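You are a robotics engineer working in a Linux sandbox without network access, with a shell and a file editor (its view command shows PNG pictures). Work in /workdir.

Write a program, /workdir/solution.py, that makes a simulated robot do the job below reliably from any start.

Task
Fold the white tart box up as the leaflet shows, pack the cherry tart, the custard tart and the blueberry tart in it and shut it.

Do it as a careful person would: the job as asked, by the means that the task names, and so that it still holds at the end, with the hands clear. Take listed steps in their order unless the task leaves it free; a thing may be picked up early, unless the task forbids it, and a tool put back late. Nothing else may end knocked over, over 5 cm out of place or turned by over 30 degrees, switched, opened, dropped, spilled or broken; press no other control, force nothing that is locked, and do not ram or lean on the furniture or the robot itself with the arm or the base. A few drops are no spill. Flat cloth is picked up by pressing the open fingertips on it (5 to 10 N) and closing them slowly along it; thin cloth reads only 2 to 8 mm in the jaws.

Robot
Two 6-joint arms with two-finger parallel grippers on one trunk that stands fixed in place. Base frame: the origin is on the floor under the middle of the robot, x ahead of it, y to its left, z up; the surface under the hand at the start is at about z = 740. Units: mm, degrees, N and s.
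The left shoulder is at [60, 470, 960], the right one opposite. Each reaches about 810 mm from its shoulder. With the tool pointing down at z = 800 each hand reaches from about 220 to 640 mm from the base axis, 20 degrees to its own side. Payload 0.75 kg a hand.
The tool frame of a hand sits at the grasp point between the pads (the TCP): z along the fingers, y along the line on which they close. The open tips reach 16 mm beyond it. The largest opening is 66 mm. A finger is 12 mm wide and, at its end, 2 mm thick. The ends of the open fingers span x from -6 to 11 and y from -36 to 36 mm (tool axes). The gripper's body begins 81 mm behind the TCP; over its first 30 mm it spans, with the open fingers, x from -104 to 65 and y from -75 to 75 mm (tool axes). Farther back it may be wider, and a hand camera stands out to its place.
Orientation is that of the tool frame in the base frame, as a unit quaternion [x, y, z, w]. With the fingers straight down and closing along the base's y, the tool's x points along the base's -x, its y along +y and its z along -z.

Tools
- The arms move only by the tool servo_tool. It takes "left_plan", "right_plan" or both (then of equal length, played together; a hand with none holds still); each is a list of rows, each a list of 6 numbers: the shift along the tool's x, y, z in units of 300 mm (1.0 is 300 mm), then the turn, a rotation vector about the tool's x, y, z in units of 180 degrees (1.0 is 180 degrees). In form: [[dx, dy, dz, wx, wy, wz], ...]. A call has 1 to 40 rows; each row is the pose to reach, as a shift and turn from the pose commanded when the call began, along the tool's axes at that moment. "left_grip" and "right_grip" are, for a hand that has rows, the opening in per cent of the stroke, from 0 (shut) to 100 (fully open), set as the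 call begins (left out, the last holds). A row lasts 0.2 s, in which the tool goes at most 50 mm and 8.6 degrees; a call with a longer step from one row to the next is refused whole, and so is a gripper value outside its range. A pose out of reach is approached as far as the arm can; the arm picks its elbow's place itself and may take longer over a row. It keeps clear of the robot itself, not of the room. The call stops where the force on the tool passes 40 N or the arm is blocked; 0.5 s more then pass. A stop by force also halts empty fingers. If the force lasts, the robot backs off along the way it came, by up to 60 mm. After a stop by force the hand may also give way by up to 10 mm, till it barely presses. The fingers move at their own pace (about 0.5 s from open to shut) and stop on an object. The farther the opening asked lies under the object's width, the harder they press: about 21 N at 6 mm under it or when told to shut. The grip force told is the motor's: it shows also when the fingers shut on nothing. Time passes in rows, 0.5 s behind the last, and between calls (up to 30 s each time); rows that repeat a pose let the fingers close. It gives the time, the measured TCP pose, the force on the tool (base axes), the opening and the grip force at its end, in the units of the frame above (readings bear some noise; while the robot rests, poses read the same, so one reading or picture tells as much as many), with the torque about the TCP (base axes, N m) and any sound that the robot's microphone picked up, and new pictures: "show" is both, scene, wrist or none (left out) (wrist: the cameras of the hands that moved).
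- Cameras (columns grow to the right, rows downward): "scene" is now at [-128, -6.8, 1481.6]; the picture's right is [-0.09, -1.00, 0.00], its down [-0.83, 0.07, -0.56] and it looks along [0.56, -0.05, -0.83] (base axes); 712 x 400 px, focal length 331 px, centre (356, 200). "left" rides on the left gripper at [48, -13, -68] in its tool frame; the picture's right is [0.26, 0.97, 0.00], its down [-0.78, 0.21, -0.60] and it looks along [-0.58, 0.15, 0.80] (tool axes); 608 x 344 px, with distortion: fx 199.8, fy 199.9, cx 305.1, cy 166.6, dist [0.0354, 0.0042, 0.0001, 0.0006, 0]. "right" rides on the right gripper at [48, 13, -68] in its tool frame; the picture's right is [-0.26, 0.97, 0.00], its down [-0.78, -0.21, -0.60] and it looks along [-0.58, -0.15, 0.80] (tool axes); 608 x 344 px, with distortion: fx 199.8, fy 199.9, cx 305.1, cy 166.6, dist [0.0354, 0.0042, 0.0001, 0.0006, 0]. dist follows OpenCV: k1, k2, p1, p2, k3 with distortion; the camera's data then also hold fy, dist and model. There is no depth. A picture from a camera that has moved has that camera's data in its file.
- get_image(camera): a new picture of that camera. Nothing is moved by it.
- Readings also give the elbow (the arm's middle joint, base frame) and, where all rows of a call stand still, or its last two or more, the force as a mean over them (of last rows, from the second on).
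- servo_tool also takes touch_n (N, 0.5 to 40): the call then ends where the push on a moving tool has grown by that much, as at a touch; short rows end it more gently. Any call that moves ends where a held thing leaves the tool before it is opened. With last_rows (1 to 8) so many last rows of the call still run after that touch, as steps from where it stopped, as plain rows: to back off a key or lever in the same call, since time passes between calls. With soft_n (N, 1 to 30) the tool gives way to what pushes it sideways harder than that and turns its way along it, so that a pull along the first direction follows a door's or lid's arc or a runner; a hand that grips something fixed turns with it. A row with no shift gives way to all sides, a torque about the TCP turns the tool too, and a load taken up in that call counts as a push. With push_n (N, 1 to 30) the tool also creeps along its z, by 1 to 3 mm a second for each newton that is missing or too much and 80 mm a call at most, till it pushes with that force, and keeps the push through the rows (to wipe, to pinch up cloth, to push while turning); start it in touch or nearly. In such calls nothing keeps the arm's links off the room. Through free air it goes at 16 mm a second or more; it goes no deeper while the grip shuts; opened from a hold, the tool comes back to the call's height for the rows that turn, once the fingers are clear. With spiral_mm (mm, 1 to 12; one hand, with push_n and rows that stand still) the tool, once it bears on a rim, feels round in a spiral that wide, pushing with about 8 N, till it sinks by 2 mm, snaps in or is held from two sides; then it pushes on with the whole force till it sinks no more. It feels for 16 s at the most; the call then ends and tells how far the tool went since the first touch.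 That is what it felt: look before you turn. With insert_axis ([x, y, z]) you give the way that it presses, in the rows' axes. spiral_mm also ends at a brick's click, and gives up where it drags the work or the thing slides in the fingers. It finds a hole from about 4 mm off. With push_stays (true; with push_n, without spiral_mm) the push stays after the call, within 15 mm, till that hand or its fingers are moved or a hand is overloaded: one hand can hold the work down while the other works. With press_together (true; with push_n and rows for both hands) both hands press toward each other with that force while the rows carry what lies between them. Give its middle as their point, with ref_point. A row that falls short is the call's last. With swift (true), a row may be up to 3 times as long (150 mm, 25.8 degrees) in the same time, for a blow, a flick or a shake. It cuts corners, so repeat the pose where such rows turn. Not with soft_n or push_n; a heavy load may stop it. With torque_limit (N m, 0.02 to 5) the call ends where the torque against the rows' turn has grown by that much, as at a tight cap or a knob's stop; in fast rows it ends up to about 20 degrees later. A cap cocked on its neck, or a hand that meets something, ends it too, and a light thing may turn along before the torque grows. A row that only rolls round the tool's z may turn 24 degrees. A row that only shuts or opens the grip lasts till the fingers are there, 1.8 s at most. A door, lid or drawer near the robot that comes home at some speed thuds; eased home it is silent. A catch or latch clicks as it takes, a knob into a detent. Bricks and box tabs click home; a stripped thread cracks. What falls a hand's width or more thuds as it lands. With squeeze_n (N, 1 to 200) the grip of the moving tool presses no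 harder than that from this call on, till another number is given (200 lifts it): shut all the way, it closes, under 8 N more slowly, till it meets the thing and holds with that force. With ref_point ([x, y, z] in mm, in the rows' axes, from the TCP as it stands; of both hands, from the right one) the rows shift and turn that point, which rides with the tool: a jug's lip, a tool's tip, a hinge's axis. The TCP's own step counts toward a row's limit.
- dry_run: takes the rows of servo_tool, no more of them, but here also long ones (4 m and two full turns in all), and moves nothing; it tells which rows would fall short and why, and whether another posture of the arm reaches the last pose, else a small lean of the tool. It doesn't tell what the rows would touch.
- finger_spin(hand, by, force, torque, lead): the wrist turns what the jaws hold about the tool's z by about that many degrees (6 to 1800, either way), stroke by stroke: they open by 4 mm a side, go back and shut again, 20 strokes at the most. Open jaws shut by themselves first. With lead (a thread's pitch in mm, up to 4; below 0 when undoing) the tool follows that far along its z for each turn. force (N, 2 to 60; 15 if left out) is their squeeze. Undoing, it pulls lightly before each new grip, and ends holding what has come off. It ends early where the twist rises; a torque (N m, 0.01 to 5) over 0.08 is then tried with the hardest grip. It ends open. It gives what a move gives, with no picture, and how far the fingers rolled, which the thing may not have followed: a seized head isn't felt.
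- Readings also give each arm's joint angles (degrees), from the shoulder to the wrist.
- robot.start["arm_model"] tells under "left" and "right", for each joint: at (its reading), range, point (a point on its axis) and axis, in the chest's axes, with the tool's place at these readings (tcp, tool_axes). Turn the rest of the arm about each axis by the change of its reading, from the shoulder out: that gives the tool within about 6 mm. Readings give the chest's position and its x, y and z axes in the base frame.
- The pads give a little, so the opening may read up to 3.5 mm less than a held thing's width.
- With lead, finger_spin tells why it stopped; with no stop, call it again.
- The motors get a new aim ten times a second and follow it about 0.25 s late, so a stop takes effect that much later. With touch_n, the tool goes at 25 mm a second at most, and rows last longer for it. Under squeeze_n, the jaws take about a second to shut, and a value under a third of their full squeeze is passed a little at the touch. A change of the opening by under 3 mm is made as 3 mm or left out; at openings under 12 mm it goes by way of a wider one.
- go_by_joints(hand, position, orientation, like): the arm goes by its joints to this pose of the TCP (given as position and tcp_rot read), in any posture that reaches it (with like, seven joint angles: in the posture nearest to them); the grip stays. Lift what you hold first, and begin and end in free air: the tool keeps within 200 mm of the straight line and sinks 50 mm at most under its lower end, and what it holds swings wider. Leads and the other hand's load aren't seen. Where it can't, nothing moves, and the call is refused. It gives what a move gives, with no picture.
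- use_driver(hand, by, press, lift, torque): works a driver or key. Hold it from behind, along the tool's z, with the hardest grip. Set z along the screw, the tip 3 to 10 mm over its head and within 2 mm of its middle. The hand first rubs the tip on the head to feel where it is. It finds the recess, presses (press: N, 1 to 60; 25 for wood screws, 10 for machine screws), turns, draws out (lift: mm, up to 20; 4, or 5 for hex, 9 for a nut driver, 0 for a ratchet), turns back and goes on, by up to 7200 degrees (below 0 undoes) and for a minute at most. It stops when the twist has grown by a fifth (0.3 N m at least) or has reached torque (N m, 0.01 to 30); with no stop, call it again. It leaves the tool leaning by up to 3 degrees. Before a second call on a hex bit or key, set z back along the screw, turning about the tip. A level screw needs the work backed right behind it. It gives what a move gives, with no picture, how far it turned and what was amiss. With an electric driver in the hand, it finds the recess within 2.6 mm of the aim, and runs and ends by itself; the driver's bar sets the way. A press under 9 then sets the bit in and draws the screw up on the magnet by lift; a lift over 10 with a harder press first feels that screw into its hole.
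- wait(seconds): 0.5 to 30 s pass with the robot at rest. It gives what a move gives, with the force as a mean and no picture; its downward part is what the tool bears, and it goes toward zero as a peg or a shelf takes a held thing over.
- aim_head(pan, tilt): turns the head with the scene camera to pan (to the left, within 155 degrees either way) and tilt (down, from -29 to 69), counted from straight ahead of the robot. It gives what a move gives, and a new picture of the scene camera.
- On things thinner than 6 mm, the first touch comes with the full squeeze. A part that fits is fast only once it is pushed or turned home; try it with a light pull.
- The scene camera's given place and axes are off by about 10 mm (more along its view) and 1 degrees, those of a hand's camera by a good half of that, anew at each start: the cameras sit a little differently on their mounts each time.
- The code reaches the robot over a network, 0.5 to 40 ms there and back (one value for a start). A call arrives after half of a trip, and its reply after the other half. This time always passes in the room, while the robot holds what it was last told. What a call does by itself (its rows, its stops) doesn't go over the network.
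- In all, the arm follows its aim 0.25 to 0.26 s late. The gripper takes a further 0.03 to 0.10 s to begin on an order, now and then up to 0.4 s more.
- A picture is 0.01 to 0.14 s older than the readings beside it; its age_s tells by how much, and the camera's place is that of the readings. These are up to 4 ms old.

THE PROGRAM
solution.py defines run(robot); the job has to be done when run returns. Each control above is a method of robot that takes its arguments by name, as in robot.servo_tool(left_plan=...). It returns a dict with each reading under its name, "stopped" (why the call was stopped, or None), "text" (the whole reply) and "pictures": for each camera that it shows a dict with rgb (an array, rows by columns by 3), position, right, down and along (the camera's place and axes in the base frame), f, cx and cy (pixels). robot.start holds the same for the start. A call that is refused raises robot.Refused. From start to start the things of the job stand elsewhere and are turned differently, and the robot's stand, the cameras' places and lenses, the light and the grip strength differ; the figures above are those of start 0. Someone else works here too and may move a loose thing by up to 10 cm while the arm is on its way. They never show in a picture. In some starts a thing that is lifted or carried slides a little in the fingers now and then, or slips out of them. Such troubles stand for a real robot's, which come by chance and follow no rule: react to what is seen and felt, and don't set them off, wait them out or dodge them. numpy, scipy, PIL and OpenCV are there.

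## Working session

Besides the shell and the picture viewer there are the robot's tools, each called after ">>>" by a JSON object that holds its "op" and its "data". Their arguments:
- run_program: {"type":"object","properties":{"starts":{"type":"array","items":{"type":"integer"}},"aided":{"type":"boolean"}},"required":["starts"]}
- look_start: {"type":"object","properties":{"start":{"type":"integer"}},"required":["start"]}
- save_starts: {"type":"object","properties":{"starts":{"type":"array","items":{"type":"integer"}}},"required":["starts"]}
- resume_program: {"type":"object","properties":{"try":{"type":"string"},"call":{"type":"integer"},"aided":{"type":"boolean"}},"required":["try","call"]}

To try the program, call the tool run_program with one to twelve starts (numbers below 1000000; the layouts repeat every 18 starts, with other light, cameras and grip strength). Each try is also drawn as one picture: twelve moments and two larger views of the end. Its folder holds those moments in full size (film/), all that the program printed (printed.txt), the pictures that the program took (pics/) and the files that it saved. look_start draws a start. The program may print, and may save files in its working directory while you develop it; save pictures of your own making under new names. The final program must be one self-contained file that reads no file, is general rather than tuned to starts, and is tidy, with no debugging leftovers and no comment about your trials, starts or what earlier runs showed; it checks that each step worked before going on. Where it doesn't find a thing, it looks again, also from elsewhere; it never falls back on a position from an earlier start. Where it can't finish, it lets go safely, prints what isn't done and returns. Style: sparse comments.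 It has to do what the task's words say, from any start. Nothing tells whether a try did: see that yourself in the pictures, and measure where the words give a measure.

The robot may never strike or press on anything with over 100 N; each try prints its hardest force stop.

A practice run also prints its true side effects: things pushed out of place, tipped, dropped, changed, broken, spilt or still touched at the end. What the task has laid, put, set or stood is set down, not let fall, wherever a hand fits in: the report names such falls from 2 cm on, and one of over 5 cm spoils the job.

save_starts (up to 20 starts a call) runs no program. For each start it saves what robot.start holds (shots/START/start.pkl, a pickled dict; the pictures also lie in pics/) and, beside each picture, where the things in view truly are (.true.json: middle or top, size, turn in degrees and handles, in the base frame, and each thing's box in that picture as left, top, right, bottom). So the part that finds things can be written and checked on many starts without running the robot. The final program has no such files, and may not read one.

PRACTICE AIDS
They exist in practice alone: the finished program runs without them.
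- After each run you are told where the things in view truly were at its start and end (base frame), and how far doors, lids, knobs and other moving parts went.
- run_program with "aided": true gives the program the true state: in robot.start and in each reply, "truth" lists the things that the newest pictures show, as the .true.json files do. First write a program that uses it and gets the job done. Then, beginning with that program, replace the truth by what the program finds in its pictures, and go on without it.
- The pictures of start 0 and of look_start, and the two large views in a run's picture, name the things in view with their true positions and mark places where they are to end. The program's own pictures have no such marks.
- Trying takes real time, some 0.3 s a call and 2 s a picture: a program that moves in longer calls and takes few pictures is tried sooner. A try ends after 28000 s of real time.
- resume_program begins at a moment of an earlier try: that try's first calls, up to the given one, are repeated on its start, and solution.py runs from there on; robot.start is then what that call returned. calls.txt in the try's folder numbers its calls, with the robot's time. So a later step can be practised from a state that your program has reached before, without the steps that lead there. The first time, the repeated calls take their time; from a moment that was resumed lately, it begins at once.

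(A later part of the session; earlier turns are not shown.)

View /workdir/work/m0.png

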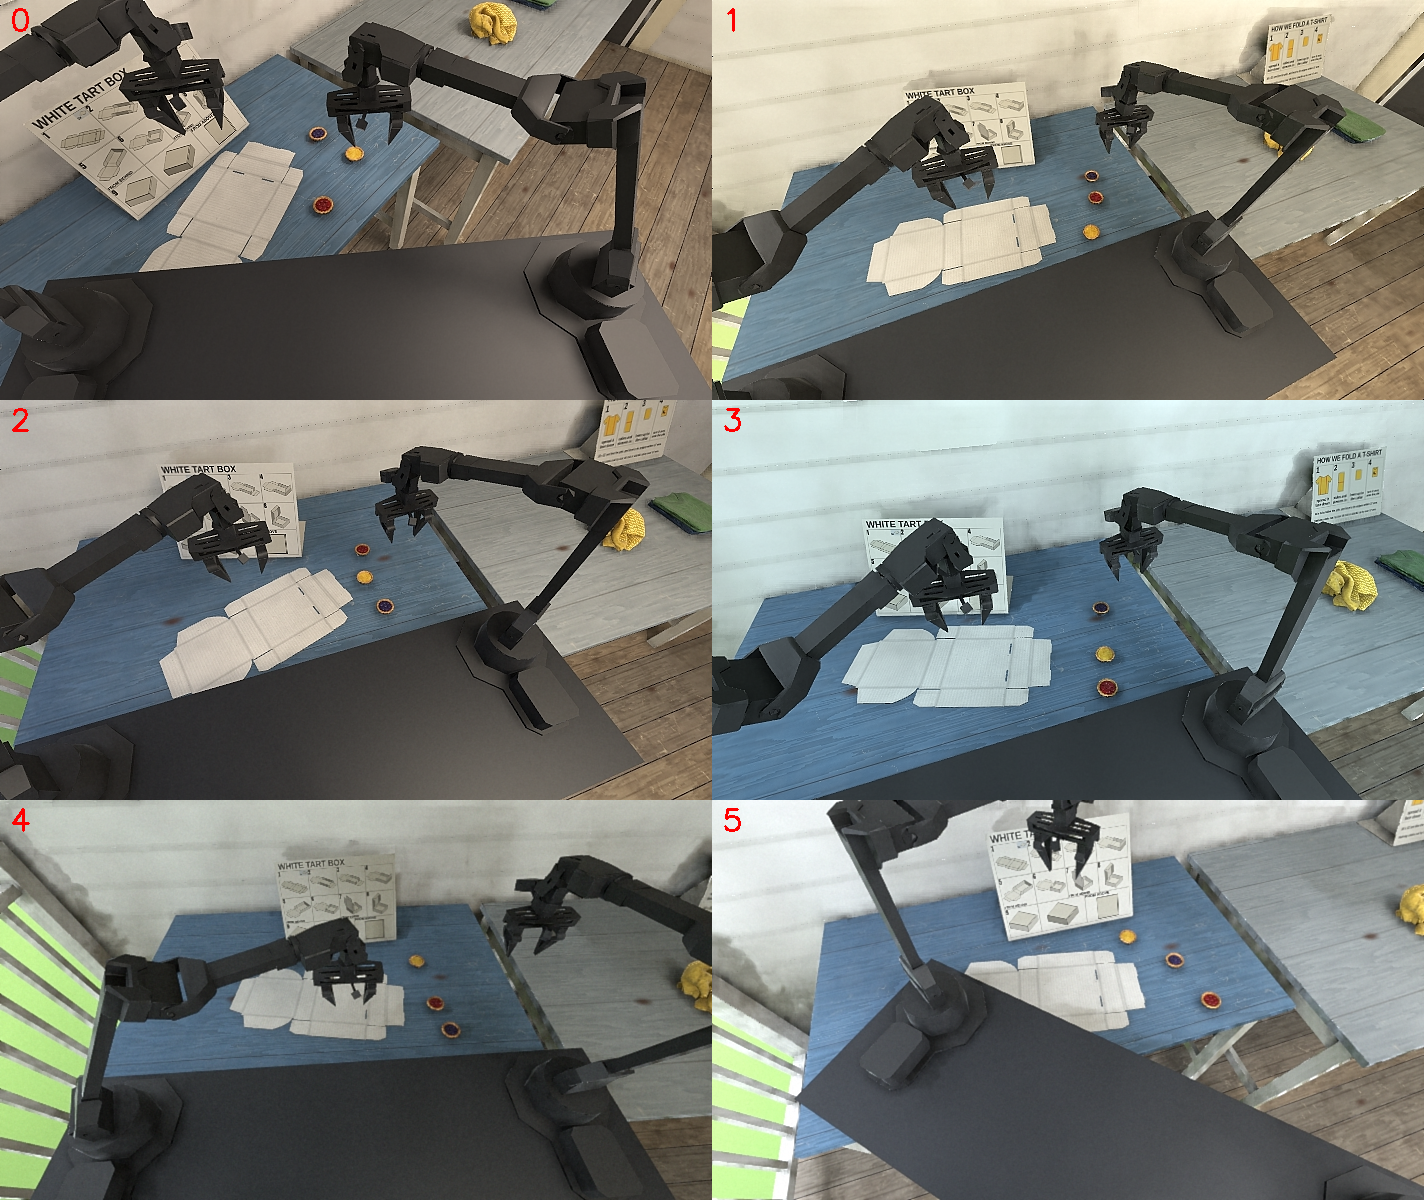

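View /workdir/work/m1.png

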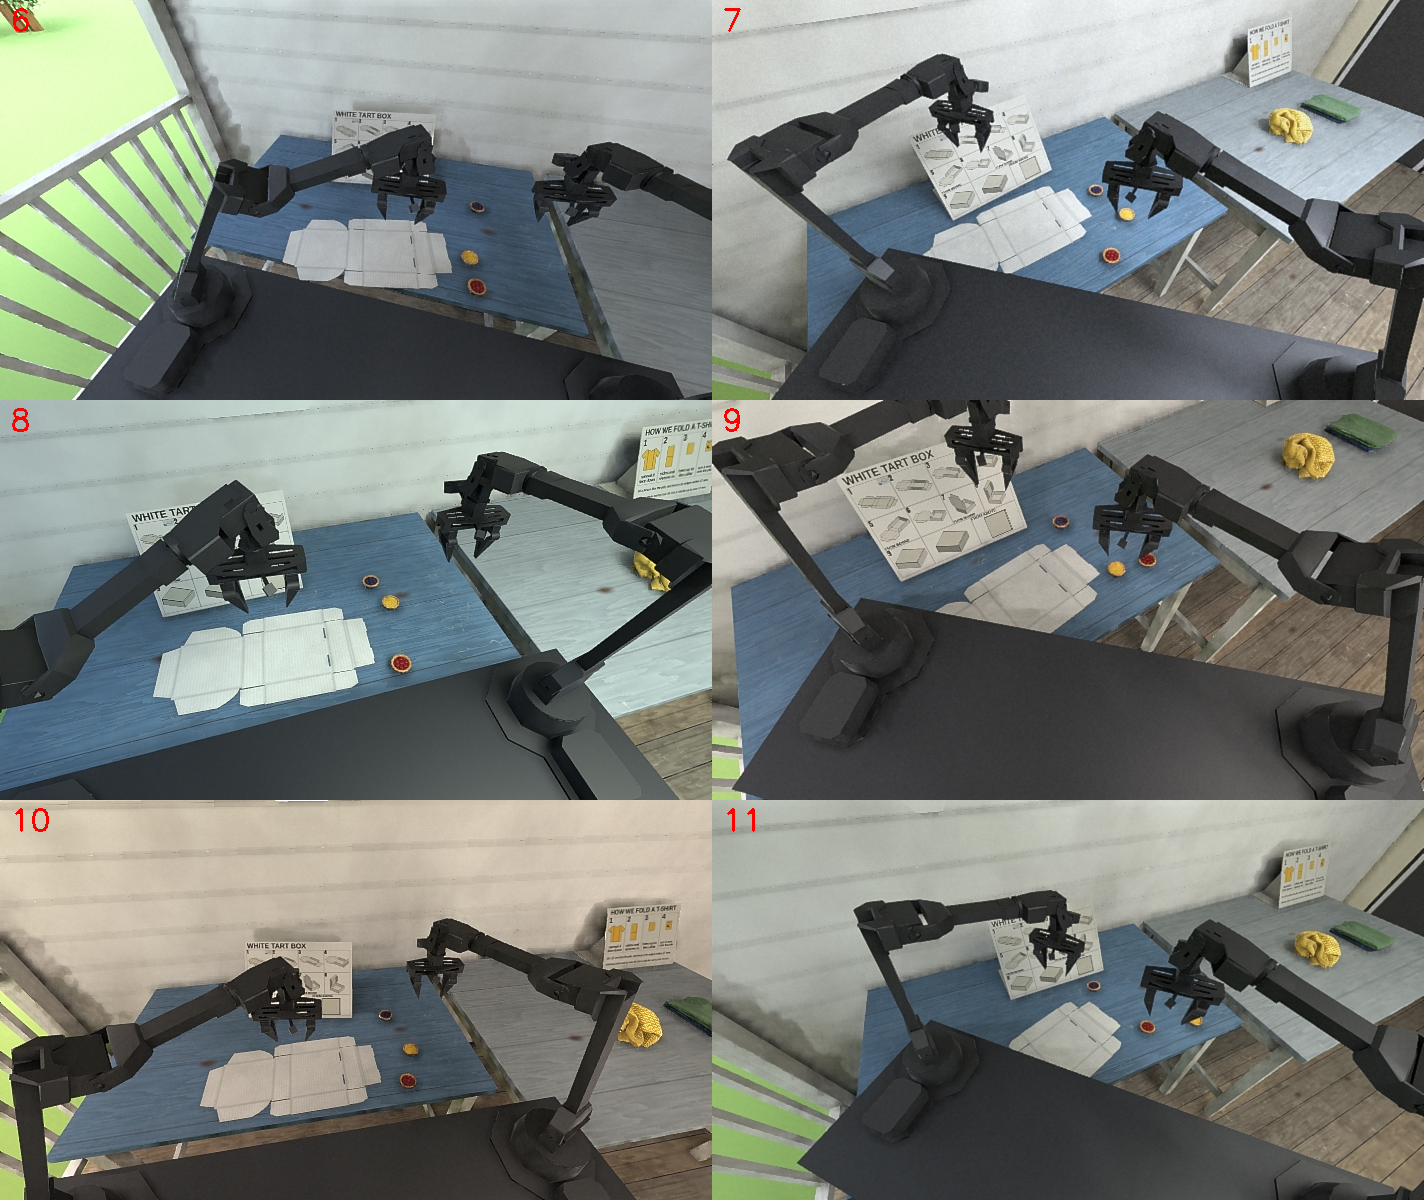

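View /workdir/work/m2.png

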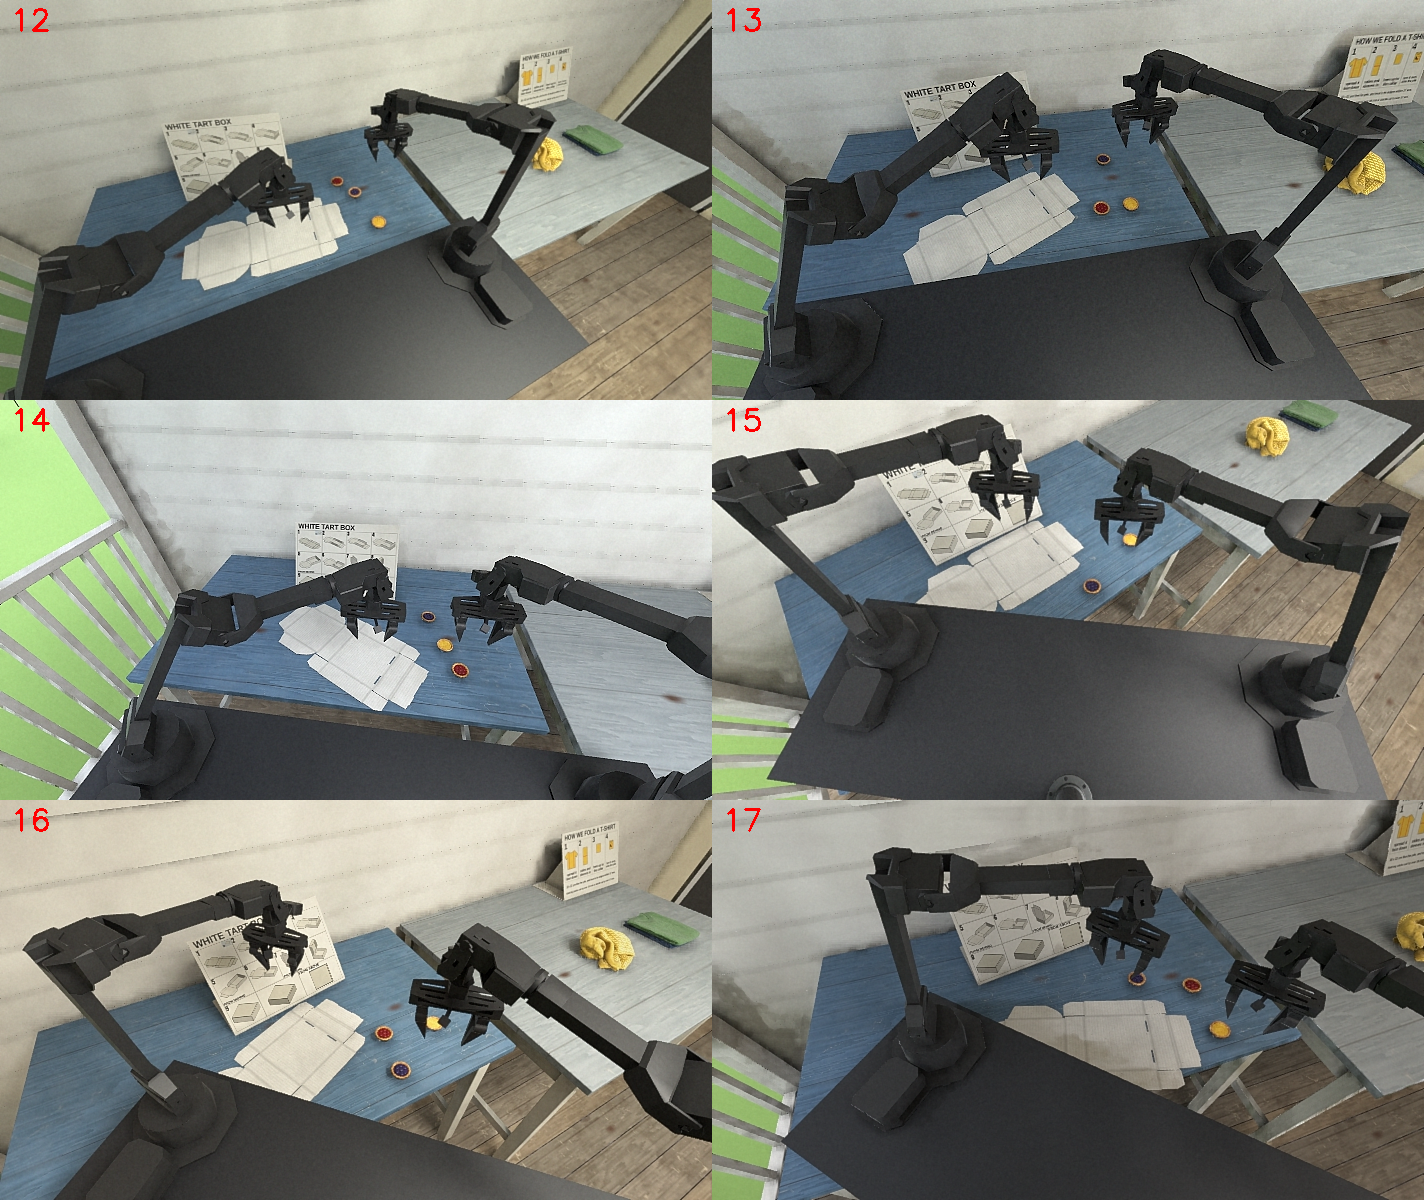

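```bash
cd /workdir; cat > work/geo.py <<'E'
import json,pickle,numpy as np,collections
acc=collections.defaultdict(list)
for i in range(18):
    th={}
    for c in ['scene','left','right']:
        for t in json.load(open(f'shots/{i}/pics/000_{c}.true.json'))['things']: th[t['name']]=t
    if 'leaflet' in th: print(i,th['leaflet'])
    b=th['white tart box']
    if 'white tart box lid' not in th or 'white tart box inner wall' not in th: continue
    d=np.array(th['white tart box inner wall']['centre'][:2])-th['white tart box lid']['centre'][:2]
    a=np.arctan2(d[1],d[0]); R=np.array([[np.cos(a),-np.sin(a),0],[np.sin(a),np.cos(a),0],[0,0,1]])
    o=np.array(b['centre']); o[2]=740
    for n,t in th.items():
        if 'box' in n:
            for k in ['centre','pivot','top']:
                if k in t: acc[n,k].append(R.T@(np.array(t[k])-o))
            if 'axis' in t: acc[n,'axis'].append(R.T@np.array(t['axis']))
            if 'handles' in t: acc[n,'h'].append(R.T@(np.array(t['handles'][0])-o))
            if 'shut_open' in t: acc[n,'so'].append(np.array(t['shut_open']+[t['now']]))
for k in sorted(acc): print(k,len(acc[k]),np.round(np.mean(acc[k],0),1),np.round(np.std(acc[k],0),1))
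E
python3 work/geo.py
```

```text
5 {'name': 'leaflet', 'centre': [605.0, 429.0, 873.0], 'size': [420.0, 193.0, 265.0], 'yaw': -46.0, 'tilt': 0, 'foot_top_z': [740.0, 1005.0]}
7 {'name': 'leaflet', 'centre': [591.0, 480.0, 873.0], 'size': [420.0, 193.0, 265.0], 'yaw': -38.0, 'tilt': 0, 'foot_top_z': [740.0, 1005.0], 'box': [516, 60, 646, 159]}
9 {'name': 'leaflet', 'centre': [509.0, 516.0, 873.0], 'size': [420.0, 193.0, 265.0], 'yaw': -46.0, 'tilt': 0, 'foot_top_z': [740.0, 1005.0], 'box': [559, 74, 645, 238]}
11 {'name': 'leaflet', 'centre': [630.0, 384.0, 873.0], 'size': [420.0, 193.0, 265.0], 'yaw': -44.0, 'tilt': 0, 'foot_top_z': [740.0, 1005.0], 'box': [478, 64, 646, 268]}
16 {'name': 'leaflet', 'centre': [573.0, 525.0, 873.0], 'size': [420.0, 193.0, 265.0], 'yaw': -34.0, 'tilt': 0, 'foot_top_z': [740.0, 1005.0], 'box': [481, 182, 522, 226]}
('white tart box', 'centre') 9 [0. 0. 1.] [0. 0. 0.]
('white tart box back wall', 'axis') 9 [0. 1. 0.] [0. 0. 0.]
('white tart box back wall', 'centre') 9 [-115.7    0.     1. ] [0.4 0.4 0. ]
('white tart box back wall', 'pivot') 9 [-89.    0.1   1. ] [0.5 0.5 0. ]
('white tart box back wall', 'so') 9 [90.  0.  0.] [0. 0. 0.]
('white tart box front wall', 'axis') 9 [-0. -1.  0.] [0. 0. 0.]
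('white tart box front wall', 'centre') 9 [1.161e+02 1.000e-01 1.000e+00] [0.3 0.5 0. ]
('white tart box front wall', 'pivot') 9 [89.1 -0.1  1. ] [0.3 0.4 0. ]
('white tart box front wall', 'so') 9 [90.  0.  0.] [0. 0. 0.]
('white tart box inner wall', 'axis') 9 [-0. -1.  0.] [0. 0. 0.]
('white tart box inner wall', 'centre') 9 [175.3   0.    1. ] [0.3 0.3 0. ]
('white tart box inner wall', 'h') 9 [193.4   0.2   1. ] [0.3 0.4 0. ]
('white tart box inner wall', 'pivot') 9 [149.   0.   1.] [0.4 0.5 0. ]
('white tart box inner wall', 'so') 9 [90.  0.  0.] [0. 0. 0.]
('white tart box inside', 'top') 9 [-1.5  0.1  3. ] [0.5 0.3 0. ]
('white tart box left back ear', 'axis') 7 [0. 1. 0.] [0. 0. 0.]
('white tart box left back ear', 'centre') 7 [-115.  -110.5    1. ] [0.5 0.5 0. ]
('white tart box left back ear', 'h') 7 [-137.6 -100.     1. ] [0.5 0.4 0. ]
('white tart box left back ear', 'pivot') 7 [ -85.7 -111.2    1. ] [0.3 0.5 0. ]
('white tart box left back ear', 'so') 7 [90.  0.  0.] [0. 0. 0.]
('white tart box left front ear', 'axis') 8 [-0. -1.  0.] [0. 0. 0.]
('white tart box left front ear', 'centre') 8 [ 115.2 -110.6    1. ] [0.5 0.3 0. ]
('white tart box left front ear', 'h') 8 [ 137.7 -100.     1. ] [0.4 0.5 0. ]
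('white tart box left front ear', 'pivot') 8 [  85.8 -111.2    1. ] [0.5 0.4 0. ]
('white tart box left front ear', 'so') 8 [90.  0.  0.] [0. 0. 0.]
('white tart box left lid wing', 'axis') 7 [-1.  0.  0.] [0. 0. 0.]
('white tart box left lid wing', 'centre') 7 [-229.3 -100.1    1. ] [0.5 0.3 0. ]
('white tart box left lid wing', 'h') 7 [-241.9 -116.4    1. ] [0.3 0.4 0. ]
('white tart box left lid wing', 'pivot') 7 [-226.3  -79.4    1. ] [0.4 0.4 0. ]
('white tart box left lid wing', 'so') 7 [90.  0.  0.] [0. 0. 0.]
('white tart box left side', 'axis') 9 [-1.  0.  0.] [0. 0. 0.]
('white tart box left side', 'centre') 9 [ 1.000e-01 -1.107e+02  1.000e+00] [0.3 0.4 0. ]
('white tart box left side', 'pivot') 9 [  0. -84.   1.] [0.3 0.4 0. ]
('white tart box left side', 'so') 9 [90.  0.  0.] [0. 0. 0.]
('white tart box lid', 'axis') 9 [0. 1. 0.] [0. 0. 0.]
('white tart box lid', 'centre') 9 [-226.1    0.     1. ] [0.4 0.3 0. ]
('white tart box lid', 'pivot') 9 [-141.9    0.2    1. ] [0.4 0.4 0. ]
('white tart box lid', 'so') 9 [90.  0.  0.] [0. 0. 0.]
('white tart box right back ear', 'axis') 9 [0. 1. 0.] [0. 0. 0.]
('white tart box right back ear', 'centre') 9 [-115.   110.4    1. ] [0.4 0.5 0. ]
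('white tart box right back ear', 'h') 9 [-137.5  106.3    1. ] [0.2 0.4 0. ]
('white tart box right back ear', 'pivot') 9 [-85.5 111.1   1. ] [0.3 0.3 0. ]
('white tart box right back ear', 'so') 9 [90.  0.  0.] [0. 0. 0.]
('white tart box right front ear', 'axis') 2 [ 0. -1.  0.] [0. 0. 0.]
('white tart box right front ear', 'centre') 2 [114.9 110.3   1. ] [0.1 0.3 0. ]
('white tart box right front ear', 'h') 2 [137.7 106.5   1. ] [0.2 0.6 0. ]
('white tart box right front ear', 'pivot') 2 [ 85.8 111.3   1. ] [0.1 0.2 0. ]
('white tart box right front ear', 'so') 2 [90.  0.  0.] [0. 0. 0.]
('white tart box right lid wing', 'axis') 2 [1. 0. 0.] [0. 0. 0.]
('white tart box right lid wing', 'centre') 2 [-229.7  100.6    1. ] [0.  0.4 0. ]
('white tart box right lid wing', 'h') 2 [-242.   116.1    1. ] [0.3 0.5 0. ]
('white tart box right lid wing', 'pivot') 2 [-226.5   79.5    1. ] [0.2 0.4 0. ]
('white tart box right lid wing', 'so') 2 [90.  0.  0.] [0. 0. 0.]
('white tart box right side', 'axis') 9 [ 1. -0.  0.] [0. 0. 0.]
('white tart box right side', 'centre') 9 [  0.2 110.7   1. ] [0.3 0.5 0. ]
('white tart box right side', 'pivot') 9 [ 0.1 83.8  1. ] [0.4 0.4 0. ]
('white tart box right side', 'so') 9 [90.  0.  0.] [0. 0. 0.]
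('white tart box wall top', 'axis') 9 [-0. -1.  0.] [0. 0. 0.]
('white tart box wall top', 'centre') 9 [1.457e+02 1.000e-01 1.000e+00] [0.4 0.5 0. ]
('white tart box wall top', 'pivot') 9 [142.3  -0.    1. ] [0.2 0.3 0. ]
('white tart box wall top', 'so') 9 [90.  0.  0.] [0. 0. 0.]
```

```bash
cd /workdir; cat > work/lib0.py <<'E'
import numpy as np, cv2, pickle
from scipy.spatial.transform import Rotation as Rot
np.set_printoptions(precision=1, suppress=True, linewidth=200)

def frame(z, y):
    z=np.array(z,float); z/=np.linalg.norm(z)
    y=np.array(y,float); y-=z*(y@z); y/=np.linalg.norm(y)
    return np.c_[np.cross(y,z),y,z]

class Bot:
    def __init__(s, robot):
        s.r=robot; s.last=robot.start
        s.cmd={h:s.pose(h) for h in ('left','right')}
    def pose(s,h):
        return np.array(s.last[h+'_position'],float), Rot.from_quat(s.last[h+'_tcp_rot']).as_matrix()
    def go(s,h,p,R=None,step=40,astep=8,grip=None,hold=0,**kw):
        p0,R0=s.cmd[h]; p=np.array(p,float); R=R0 if R is None else R
        rv=Rot.from_matrix(R0.T@R).as_rotvec(); d=R0.T@(p-p0)
        n=int(max(1,np.ceil(np.linalg.norm(d)/step),np.ceil(np.degrees(np.linalg.norm(rv))/astep)))
        rows=[list(d*k/n/300)+list(rv*k/n/np.pi) for k in range(1,n+1)]
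        rows+=[rows[-1]]*hold
        a={h+'_plan':rows}
        if grip is not None: a[h+'_grip']=grip
        s.last=s.r.servo_tool(**a,**kw)
        s.cmd[h]=(p,R)
        if s.last['stopped']: print('STOPPED',s.last['stopped']); s.cmd[h]=s.pose(h)
        return s.last
E
cat work/lib0.py > solution.py; cat >> solution.py <<'E'

def run(robot):
    b=Bot(robot)
    print(robot.start['text'])
    Rc=np.array([[0.26,0.97,0],[-0.78,0.21,-0.6],[-0.58,0.15,0.8]]).T
    # fingers forward, camera on top
    R=frame([1,0,-0.15],[0,1,0])
    r=b.go('left',[520,100,980],R,show='both',hold=2)
    print(r['text'])
    print({k:type(v) for k,v in r.items()})
    for y,z in [(150,930),(50,930),(-50,930),(-50,850),(50,850),(150,850)]:
        r=b.go('left',[620+(z-850)*0.5,y,z],R,show='wrist',hold=2)
        print(r['text'])
E
```

```text
(no output)
```

>>> {"op": "run_program", "data": {"starts": [4], "aided": true}}

```text
start 4: the program ran to its end; ended at 12 s after 7 calls; force stops 0; side effects: none; picture: runs/003_start4/film.png
truly, at the start (base frame, mm): white tart box middle [437.0, 5.0, 741.0], turned -9.0 degrees; cherry tart middle [396.0, -294.0, 751.0], turned 25.0 degrees; white tart box inside top [437.0, 6.0, 743.0], turned -9.0 degrees; custard tart middle [588.0, -271.0, 751.0], turned 115.0 degrees; blueberry tart middle [295.0, -316.0, 751.0], turned 10.0 degrees; white tart box left side middle [327.0, 21.0, 741.0], turned to -0.0 degrees (shut 90.0, open 0.0); white tart box left front ear middle [310.0, -92.0, 741.0], turned to -0.0 degrees (shut 90.0, open 0.0); white tart box left back ear middle [345.0, 135.0, 741.0], turned to 0.0 degrees (shut 90.0, open 0.0); white tart box front wall middle [419.0, -110.0, 741.0],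 turned to -0.0 degrees (shut 90.0, open 0.0); white tart box wall top middle [415.0, -139.0, 741.0], turned to -0.0 degrees (shut 90.0, open 0.0); white tart box inner wall middle [410.0, -168.0, 741.0], turned to -0.0 degrees (shut 90.0, open 0.0); white tart box back wall middle [454.0, 119.0, 741.0], turned to -0.0 degrees (shut 90.0, open 0.0); white tart box right side middle [546.0, -12.0, 741.0], turned to -0.0 degrees (shut 90.0, open 0.0); white tart box right front ear middle [529.0, -126.0, 741.0], turned to -0.0 degrees (shut 90.0, open 0.0); white tart box left lid wing middle [372.0, 247.0, 741.0], turned to 0.0 degrees (shut 90.0, open 0.0); white tart box right back ear middle [563.0, 102.0, 741.0], turned to 0.0 degrees (shut 90.0, open 0.0)
truly, at the end (base frame, mm): white tart box middle [437.0, 5.0, 741.0], turned -9.0 degrees; cherry tart middle [396.0, -294.0, 751.0], turned 25.0 degrees; white tart box inside top [437.0, 6.0, 743.0], turned -9.0 degrees; custard tart middle [588.0, -271.0, 751.0], turned 115.0 degrees; blueberry tart middle [295.0, -316.0, 751.0], turned 10.0 degrees; white tart box right lid wing middle [570.0, 217.0, 741.0], turned to 0.0 degrees (shut 90.0, open 0.0); white tart box right back ear middle [563.0, 102.0, 741.0], turned to 0.0 degrees (shut 90.0, open 0.0); white tart box lid middle [471.0, 228.0, 741.0], turned to 0.0 degrees (shut 90.0, open 0.0); white tart box lid flap middle [487.0, 333.0, 741.0], turned to 0.0 degrees (shut 90.0, open 0.0); white tart box back wall middle [454.0, 119.0, 741.0], turned to -0.0 degrees (shut 90.0, open 0.0); white tart box right side middle [546.0, -12.0, 741.0], turned to -0.0 degrees (shut 90.0, open 0.0); white tart box left lid wing middle [372.0, 247.0, 741.0], turned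 to 0.0 degrees (shut 90.0, open 0.0); leaflet middle [805.0, -3.0, 873.0], turned -85.0 degrees; white tart box left back ear middle [345.0, 135.0, 741.0], turned to 0.0 degrees (shut 90.0, open 0.0); white tart box left side middle [327.0, 21.0, 741.0], turned to -0.0 degrees (shut 90.0, open 0.0); white tart box right front ear middle [529.0, -126.0, 741.0], turned to -0.0 degrees (shut 90.0, open 0.0)
truly, parts that move: white tart box left side turns from 90 (shut) to 0 (open) degrees: -0 at the start, -0 to -0 on the way, -0 at the end; white tart box left front ear turns from 90 (shut) to 0 (open) degrees: -0 at the start, -0 to -0 on the way, -0 at the end; white tart box left back ear turns from 90 (shut) to 0 (open) degrees: 0 at the start, 0 to 0 on the way, 0 at the end; white tart box front wall turns from 90 (shut) to 0 (open) degrees: -0 at the start, -0 to -0 on the way, -0 at the end; white tart box wall top turns from 90 (shut) to 0 (open) degrees: -0 at the start, -0 to -0 on the way, -0 at the end; white tart box inner wall turns from 90 (shut) to 0 (open) degrees: -0 at the start, -0 to -0 on the way, -0 at the end; white tart box back wall turns from 90 (shut) to 0 (open) degrees: -0 at the start, -0 to -0 on the way, -0 at the end; white tart box right side turns from 90 (shut) to 0 (open) degrees: -0 at the start, -0 to -0 on the way, -0 at the end

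left_mean force: [1.43, -1.29, -0.19]
left_wrist_torque: [-0.03, 0.06, -0.06]
left_gripper_width: 66.1
left_finger_force: 0.1
left_joint angles: [51.0, 69.7, 0.0, 45.0, -98.8, 50.4, 115.1]
left_elbow: [250.0, 235.0, 1008.0]
right_position: [359.8, -441.8, 1012.1]
right_tcp_rot: [-0.001, 1.0, -0.001, -0.007]
right_force: [0.5, -0.3, 0.0]
right_mean force: [0.28, 0.13, 0.02]
right_wrist_torque: [-0.01, 0.11, -0.04]
right_gripper_width: 66.1
right_finger_force: 0.0
right_joint angles: [5.3, -9.6, 0.0, 109.9, 0.0, 80.5, 5.2]
right_elbow: [68.9, -469.0, 1266.2]
left joints allow a turn about the tool's z of: [290.0, -60.0]
chest position: [0.2, -0.1, 960.0]
chest axes: [[1.0, 0.0, 0.0], [0.0, 1.0, 0.0], [0.0, 0.0, 1.0]]
head pan, tilt: [-3.1, 53.4]
clock: 10.3
left_position: [618.6, 127.7, 834.6]
left_tcp_rot: [0.001, 0.767, 0.0, 0.642]
left_force: [2.2, -2.7, -2.6]
left_mean force: [2.89, -2.28, -2.88]
left_wrist_torque: [-0.03, 0.02, 0.01]
left_gripper_width: 66.1
left_finger_force: 0.2
left_joint angles: [43.4, 56.1, 0.0, 77.9, -118.8, 50.5, 140.0]
left_elbow: [265.1, 276.0, 1078.0]
right_position: [359.8, -441.8, 1012.1]
right_tcp_rot: [-0.001, 1.0, -0.001, -0.007]
right_force: [-0.5, 0.1, 0.6]
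right_mean force: [0.16, 0.4, 0.43]
right_wrist_torque: [0.01, 0.03, -0.03]
right_gripper_width: 66.1
right_finger_force: 0.1
right_joint angles: [5.4, -9.6, 0.0, 109.9, 0.0, 80.5, 5.2]
right_elbow: [68.9, -469.0, 1266.2]
left joints allow a turn about the tool's z of: [310.0, -30.0]
chest position: [0.2, -0.1, 960.0]
chest axes: [[1.0, 0.0, 0.0], [0.0, 1.0, 0.0], [0.0, 0.0, 1.0]]
head pan, tilt: [-3.1, 53.4]
clock: 11.8
left_position: [619.7, 224.7, 834.3]
left_tcp_rot: [0.0, 0.767, -0.002, 0.641]
left_force: [3.1, -1.8, -2.7]
left_mean force: [2.39, -1.72, -2.53]
left_wrist_torque: [-0.04, 0.1, -0.03]
left_gripper_width: 66.1
left_finger_force: 0.1
left_joint angles: [34.0, 48.5, 0.0, 96.1, -135.8, 51.8, 155.9]
left_elbow: [279.0, 322.0, 1113.8]
right_position: [359.8, -441.8, 1012.0]
right_tcp_rot: [-0.001, 1.0, -0.001, -0.007]
right_force: [0.5, 0.3, -0.2]
right_mean force: [0.43, 0.23, 0.01]
right_wrist_torque: [0.04, 0.06, 0.01]
right_gripper_width: 66.1
right_finger_force: 0.1
right_joint angles: [5.4, -9.6, 0.0, 109.9, 0.0, 80.5, 5.2]
right_elbow: [68.9, -469.0, 1266.2]
left joints allow a turn about the tool's z of: [330.0, -20.0]
chest position: [0.2, -0.1, 960.0]
chest axes: [[1.0, 0.0, 0.0], [0.0, 1.0, 0.0], [0.0, 0.0, 1.0]]
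head pan, tilt: [-3.1, 53.4]
```

```bash
cd /workdir; ls -R runs/003_start4; cat runs/003_start4/calls.txt | cut -c1-300; grep -v "^right" runs/003_start4/printed.txt | cut -c1-400 | sed -n 10,75p
```

```text
runs/003_start4:
calls.txt
film
film.png
pics
printed.txt
solution.py

runs/003_start4/film:
00_0s.png
01_0s.png
02_3s.png
03_3s.png
04_3s.png
05_3s.png
06_9s.png
07_9s.png
08_9s.png
09_9s.png
10_12s.png
11_12s.png

runs/003_start4/pics:
000_left.json
000_left.png
000_right.json
000_right.png
000_scene.json
000_scene.png
001_left.json
001_left.png
001_scene.json
001_scene.png
002_left.json
002_left.png
003_left.json
003_left.png
004_left.json
004_left.png
005_left.json
005_left.png
007_left.json
007_left.png
008_left.json
008_left.png
1 3.1 s servo_tool
2 4.9 s servo_tool
3 6.5 s servo_tool
4 7.2 s servo_tool
5 8.8 s servo_tool
6 10.3 s servo_tool
7 11.8 s servo_tool
chest position: [0.2, -0.1, 960.0]
chest axes: [[1.0, 0.0, 0.0], [0.0, 1.0, 0.0], [0.0, 0.0, 1.0]]
head pan, tilt: [-3.1, 53.4]
clock: 3.1
left_position: [522.4, 99.0, 985.1]
left_tcp_rot: [-0.003, 0.76, -0.008, 0.65]
left_force: [0.2, 0.3, 1.3]
left_mean force: [0.14, -0.04, 1.0]
left_wrist_torque: [0.02, 0.05, -0.08]
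left_gripper_width: 66.1
left_finger_force: 0.0
left_joint angles: [54.4, 31.3, 0.0, 92.9, -103.9, 55.4, 126.5]
left_elbow: [180.9, 302.0, 1184.9]
left joints allow a turn about the tool's z of: [300.0, -40.0]
chest position: [0.2, -0.1, 960.0]
chest axes: [[1.0, 0.0, 0.0], [0.0, 1.0, 0.0], [0.0, 0.0, 1.0]]
head pan, tilt: [-3.1, 53.4]
{'stopped': <class 'NoneType'>, 'text': <class 'str'>, 'clock': <class 'float'>, 'left_position': <class 'list'>, 'left_tcp_rot': <class 'list'>, 'left_force': <class 'list'>, 'left_mean force': <class 'list'>, 'left_wrist_torque': <class 'list'>, 'left_gripper_width': <class 'float'>, 'left_finger_force': <class 'float'>, 'left_joint angles': <class 'list'>, 'left_elbow': <class 'list'>, 'right_p
clock: 4.9
left_position: [658.6, 152.0, 929.8]
left_tcp_rot: [-0.004, 0.761, -0.003, 0.648]
left_force: [-1.8, 1.6, 1.4]
left_mean force: [-2.28, 2.47, 1.09]
left_wrist_torque: [-0.02, 0.08, -0.04]
left_gripper_width: 66.1
left_finger_force: 0.1
left_joint angles: [38.4, 46.6, 0.0, 75.8, -114.4, 42.4, 129.4]
left_elbow: [263.1, 309.1, 1122.9]
left joints allow a turn about the tool's z of: [300.0, -40.0]
chest position: [0.2, -0.1, 960.0]
chest axes: [[1.0, 0.0, 0.0], [0.0, 1.0, 0.0], [0.0, 0.0, 1.0]]
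head pan, tilt: [-3.1, 53.4]
clock: 6.5
left_position: [659.7, 48.0, 929.8]
left_tcp_rot: [-0.001, 0.76, -0.004, 0.65]
left_force: [-0.7, 2.1, 0.8]
left_mean force: [-2.45, 2.9, 0.64]
left_wrist_torque: [-0.01, 0.03, -0.1]
left_gripper_width: 66.1
left_finger_force: 0.1
left_joint angles: [46.3, 62.8, 0.0, 43.3, -93.2, 45.3, 104.1]
left_elbow: [262.9, 258.1, 1043.8]
left joints allow a turn about the tool's z of: [280.0, -70.0]
chest position: [0.2, -0.1, 960.0]
chest axes: [[1.0, 0.0, 0.0], [0.0, 1.0, 0.0], [0.0, 0.0, 1.0]]
head pan, tilt: [-3.1, 53.4]
clock: 7.2
left_position: [658.0, 22.7, 930.6]
left_tcp_rot: [0.001, 0.76, -0.004, 0.65]
left_force: [-3.5, 2.2, 1.9]
left_wrist_torque: [0.05, 0.0, -0.02]
left_gripper_width: 66.1
left_finger_force: 0.1
left_joint angles: [48.0, 70.2, 0.0, 28.1, -85.4, 47.0, 93.3]
left_elbow: [262.1, 245.0, 1004.7]
left hand out of reach, approached as far as the arm can: row 1 (row 1: joint 2 at its end (1 is at the shoulder); short by 8.0 mm and 0.0 degrees)
left joints allow a turn about the tool's z of: [270.0, -80.0]
chest position: [0.2, -0.1, 960.0]
chest axes: [[1.0, 0.0, 0.0], [0.0, 1.0, 0.0], [0.0, 0.0, 1.0]]
head pan, tilt: [-3.1, 53.4]
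clock: 8.8
left_position: [619.1, 22.2, 851.3]
left_tcp_rot: [0.0, 0.761, -0.007, 0.649]
left_force: [1.2, -1.3, -0.6]
left_mean force: [1.43, -1.29, -0.19]
left_wrist_torque: [-0.03, 0.06, -0.06]
```

View /workdir/runs/003_start4/film.png

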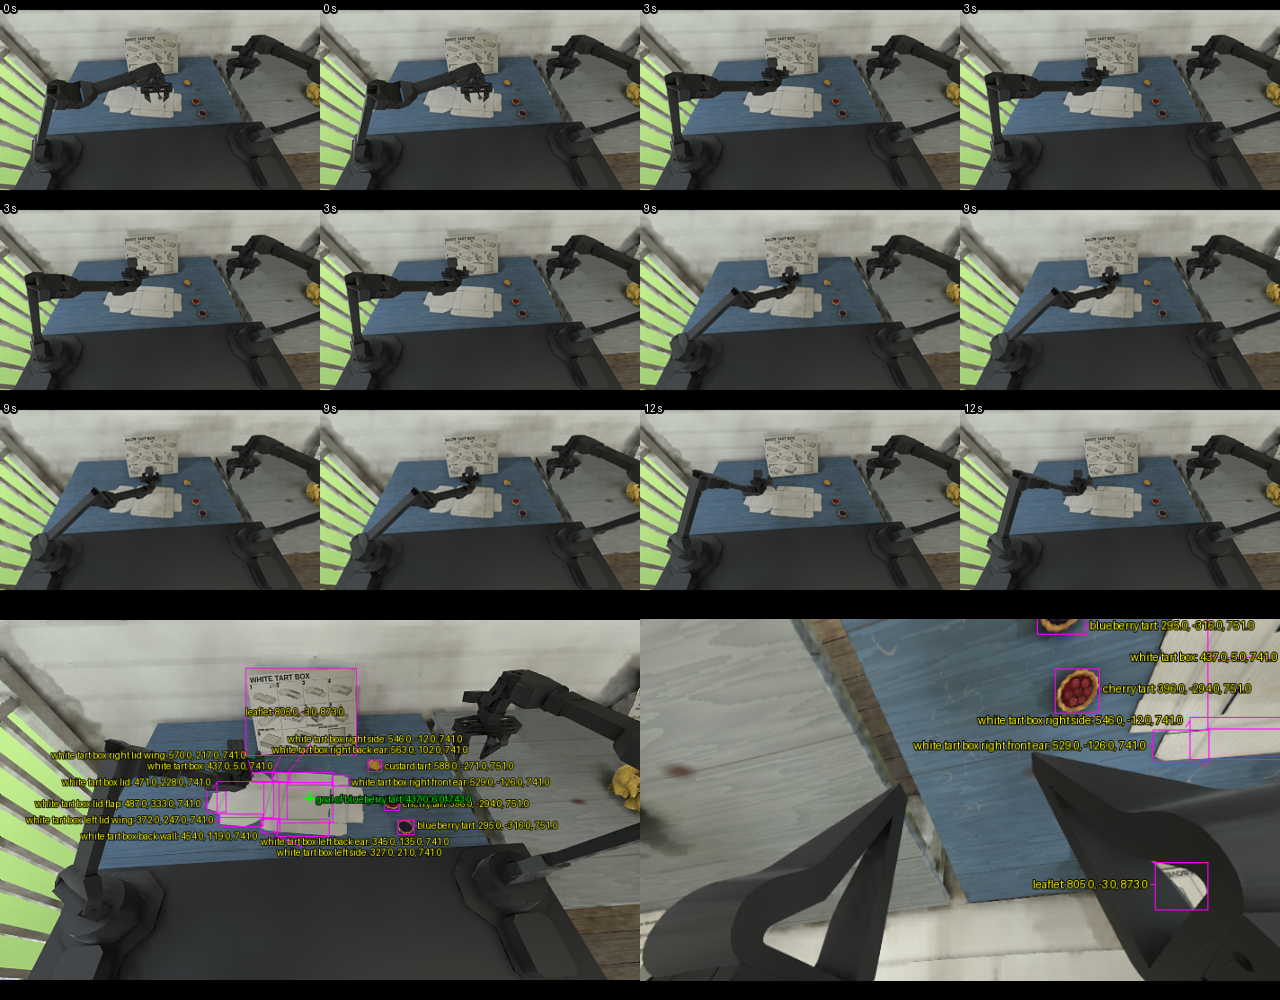

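```bash
cd /workdir; python3 -c "
import cv2,numpy as np
ims=[cv2.rotate(cv2.imread(f'runs/003_start4/pics/00{i}_left.png'),cv2.ROTATE_180) for i in [1,2,3,4,5,7]]
cv2.imwrite('work/a.png',np.vstack([np.hstack(ims[j*2:j*2+2]) for j in range(3)]))
"
```

```text
(no output)
```

View /workdir/work/a.png

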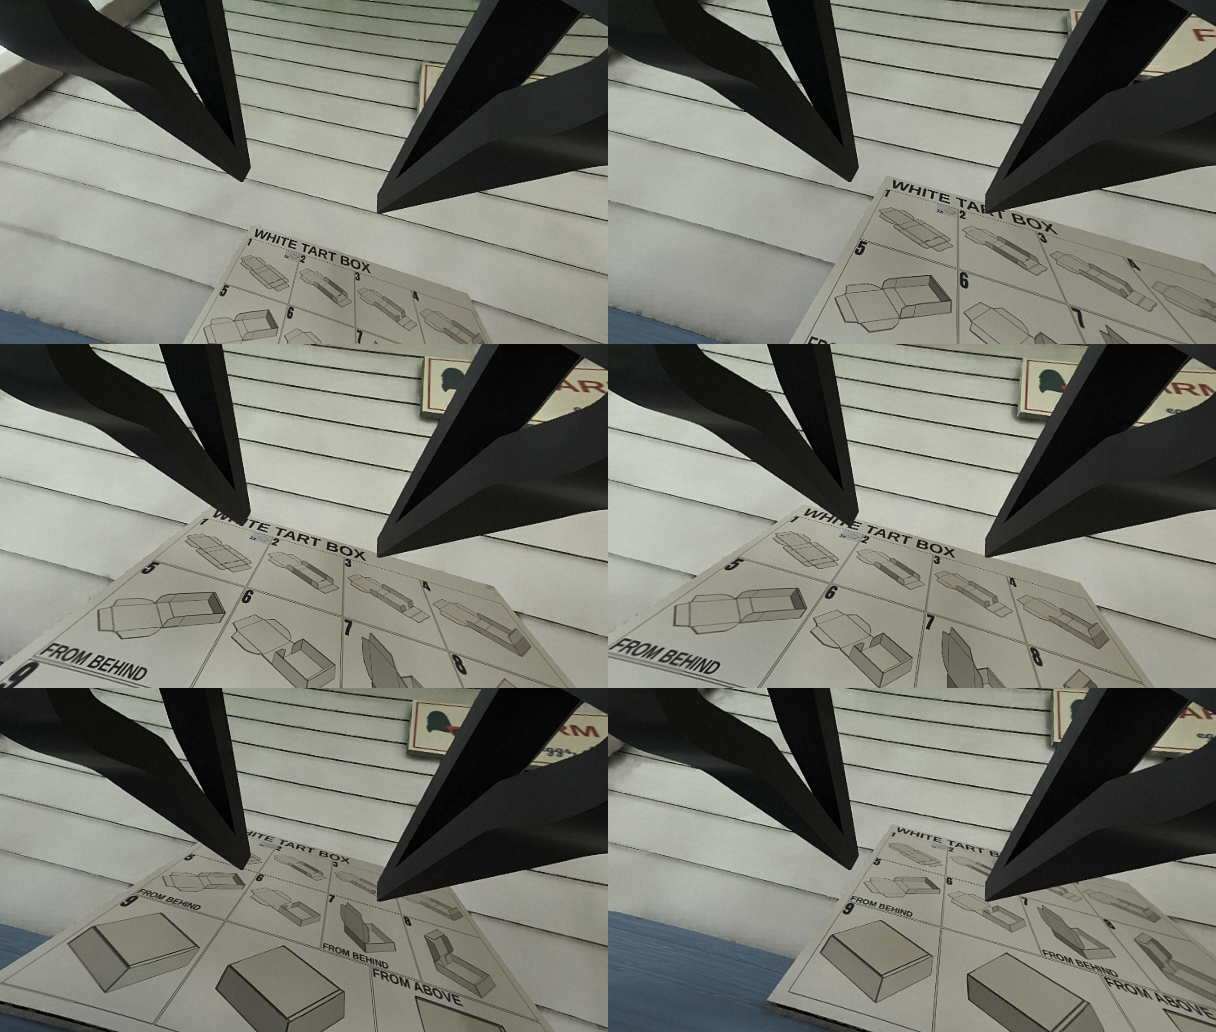

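```bash
cd /workdir; cat work/lib0.py > solution.py; cat >> solution.py <<'E'

def run(robot):
    b=Bot(robot)
    a=np.radians(-46); u=np.array([np.cos(a),np.sin(a),0]); n=np.array([-np.sin(a),np.cos(a),0])
    o=np.array([509,516,740.])-96*n
    t=np.radians(27); up=n*np.sin(t)+np.array([0,0,np.cos(t)]); N=n*np.cos(t)-np.array([0,0,np.sin(t)])
    e=np.radians(42)
    R=frame(n*np.cos(e)-np.array([0,0,np.sin(e)]),-u)
    b.go('left',o+up*200-N*120,R,hold=1)
    for v in (230,150,70):
        for s in (-150,-50,50,150)[::1 if v!=150 else -1]:
            r=b.go('left',o+u*s+up*(v-25)-N*50,R,show='wrist',hold=2)
            print(s,v,r['left_position'],b.cmd['left'][0],[l for l in r['text'].split('\n') if 'reach' in l])
    b.go('left',o+up*150-N*150,R,hold=1)
    c=np.array([331,216,740.]); a=np.radians(-38); f=np.array([np.cos(a),np.sin(a),0]); l=np.array([-np.sin(a),np.cos(a),0])
    R=frame([0,0,-1]-0.35*l,-f)
    for s,w in ((150,-60),(50,-60),(150,30),(-50,30),(-150,30)):
        r=b.go('left',c+f*s+l*w+[0,0,80],R,show='wrist',hold=2)
        print(s,r['left_position'],b.cmd['left'][0],[l for l in r['text'].split('\n') if 'reach' in l])
E
```

```text
(no output)
```

>>> {"op": "run_program", "data": {"starts": [9], "aided": true}}

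```text
start 9: the program ran to its end; ended at 32 s after 19 calls; force stops 0; side effects: none; picture: runs/004_start9/film.png
truly, at the start (base frame, mm): white tart box middle [331.0, 216.0, 741.0], turned 52.0 degrees; cherry tart middle [510.0, -100.0, 751.0], turned 136.0 degrees; white tart box inside top [330.0, 217.0, 743.0], turned 52.0 degrees; custard tart middle [456.0, -14.0, 751.0], turned 125.0 degrees; blueberry tart middle [616.0, 189.0, 751.0], turned -122.0 degrees; white tart box left front ear middle [354.0, 58.0, 741.0], turned to -0.0 degrees (shut 90.0, open 0.0); white tart box left side middle [263.0, 128.0, 741.0], turned to -0.0 degrees (shut 90.0, open 0.0); white tart box wall top middle [446.0, 127.0, 741.0], turned to -0.0 degrees (shut 90.0, open 0.0); white tart box inner wall middle [469.0, 109.0, 741.0], turned to -0.0 degrees (shut 90.0, open 0.0); white tart box front wall middle [422.0, 145.0, 741.0], turned to -0.0 degrees (shut 90.0, open 0.0); white tart box right side middle [399.0, 303.0, 741.0], turned to -0.0 degrees (shut 90.0, open 0.0); white tart box right front ear middle [490.0, 233.0, 741.0], turned to -0.0 degrees (shut 90.0, open 0.0); leaflet middle [509.0, 516.0, 873.0], turned -46.0 degrees; white tart box right back ear middle [308.0, 374.0, 741.0], turned to 0.0 degrees (shut 90.0, open 0.0); white tart box back wall middle [239.0, 287.0, 741.0], turned to -0.0 degrees (shut 90.0, open 0.0); white tart box right lid wing middle [211.0, 436.0, 741.0], turned to 0.0 degrees (shut 90.0, open 0.0)
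truly, at the end (base frame, mm): white tart box middle [331.0, 216.0, 741.0], turned 52.0 degrees; cherry tart middle [510.0, -100.0, 751.0], turned 136.0 degrees; white tart box inside top [330.0, 217.0, 743.0], turned 52.0 degrees; custard tart middle [456.0, -14.0, 751.0], turned 125.0 degrees; blueberry tart middle [616.0, 189.0, 751.0], turned -122.0 degrees; white tart box back wall middle [239.0, 287.0, 741.0], turned to -0.0 degrees (shut 90.0, open 0.0); white tart box right back ear middle [308.0, 374.0, 741.0], turned to 0.0 degrees (shut 90.0, open 0.0); white tart box lid middle [152.0, 355.0, 741.0], turned to 0.0 degrees (shut 90.0, open 0.0); white tart box right lid wing middle [211.0, 436.0, 741.0], turned to 0.0 degrees (shut 90.0, open 0.0); white tart box right side middle [399.0, 303.0, 741.0], turned to -0.0 degrees (shut 90.0, open 0.0); white tart box left side middle [263.0, 128.0, 741.0], turned to -0.0 degrees (shut 90.0, open 0.0); white tart box left front ear middle [354.0, 58.0, 741.0], turned to -0.0 degrees (shut 90.0, open 0.0); white tart box front wall middle [422.0, 145.0, 741.0], turned to -0.0 degrees (shut 90.0, open 0.0); white tart box right front ear middle [490.0, 233.0, 741.0], turned to -0.0 degrees (shut 90.0, open 0.0); white tart box wall top middle [446.0, 127.0, 741.0], turned to -0.0 degrees (shut 90.0, open 0.0); white tart box inner wall middle [469.0, 109.0, 741.0], turned to -0.0 degrees (shut 90.0, open 0.0)
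truly, parts that move: white tart box left front ear turns from 90 (shut) to 0 (open) degrees: -0 at the start, -0 to -0 on the way, -0 at the end; white tart box left side turns from 90 (shut) to 0 (open) degrees: -0 at the start, -0 to -0 on the way, -0 at the end; white tart box wall top turns from 90 (shut) to 0 (open) degrees: -0 at the start, -0 to -0 on the way, -0 at the end; white tart box inner wall turns from 90 (shut) to 0 (open) degrees: -0 at the start, -0 to -0 on the way, -0 at the end; white tart box front wall turns from 90 (shut) to 0 (open) degrees: -0 at the start, -0 to -0 on the way, -0 at the end; white tart box right side turns from 90 (shut) to 0 (open) degrees: -0 at the start, -0 to -0 on the way, -0 at the end; white tart box right front ear turns from 90 (shut) to 0 (open) degrees: -0 at the start, -0 to -0 on the way, -0 at the end; white tart box right back ear turns from 90 (shut) to 0 (open) degrees: 0 at the start, 0 to 0 on the way, 0 at the end
-150 230 [373.1, 589.7, 942.5] [370.6 590.9 945.4] []
-50 230 [439.1, 519.7, 943.5] [440.1 519.  945.4] []
50 230 [509.7, 447.5, 945.7] [509.6 447.  945.4] []
150 230 [578.7, 376.0, 945.2] [579.  375.1 945.4] []
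150 150 [555.3, 349.3, 878.8] [552.9 349.9 874.1] []
50 150 [484.5, 420.7, 870.4] [483.5 421.8 874.1] []
-50 150 [416.1, 491.4, 872.0] [414.  493.8 874.1] []
-150 150 [346.1, 562.6, 873.0] [344.5 565.7 874.1] []
-150 70 [322.3, 535.8, 804.6] [318.4 540.5 802.8] []
-50 70 [388.6, 466.1, 804.4] [387.9 468.5 802.8] []
50 70 [457.6, 395.9, 805.1] [457.3 396.6 802.8] []
150 70 [527.4, 325.9, 805.6] [526.8 324.7 802.8] []
150 [414.5, 79.5, 821.9] [412.3  76.4 820. ] []
50 [336.4, 140.8, 814.6] [333.5 137.9 820. ] []
150 [470.0, 149.8, 823.6] [467.7 147.3 820. ] []
-50 [311.9, 268.8, 819.6] [310.1 270.4 820. ] []
-150 [234.9, 330.6, 819.2] [231.3 332.  820. ] []
```

```bash
cd /workdir; ls runs/004_start9/pics | grep png; python3 -c "
import cv2,numpy as np,glob
fs=sorted(glob.glob('runs/004_start9/pics/*_left.png'))[1:]
ims=[cv2.rotate(cv2.imread(f),cv2.ROTATE_180) for f in fs]
cv2.imwrite('work/a.png',np.vstack([np.hstack(ims[j*2:j*2+2]) for j in range(3)]))
cv2.imwrite('work/b.png',np.vstack([np.hstack(ims[6+j*2:6+j*2+2]) for j in range(3)]))
ims.append(ims[-1])
cv2.imwrite('work/c.png',np.vstack([np.hstack(ims[12+j*2:12+j*2+2]) for j in range(3)]))
"
```

```text
000_left.png
000_right.png
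000_scene.png
002_left.png
003_left.png
005_left.png
006_left.png
007_left.png
008_left.png
010_left.png
011_left.png
012_left.png
013_left.png
015_left.png
016_left.png
018_left.png
020_left.png
021_left.png
022_left.png
024_left.png
```

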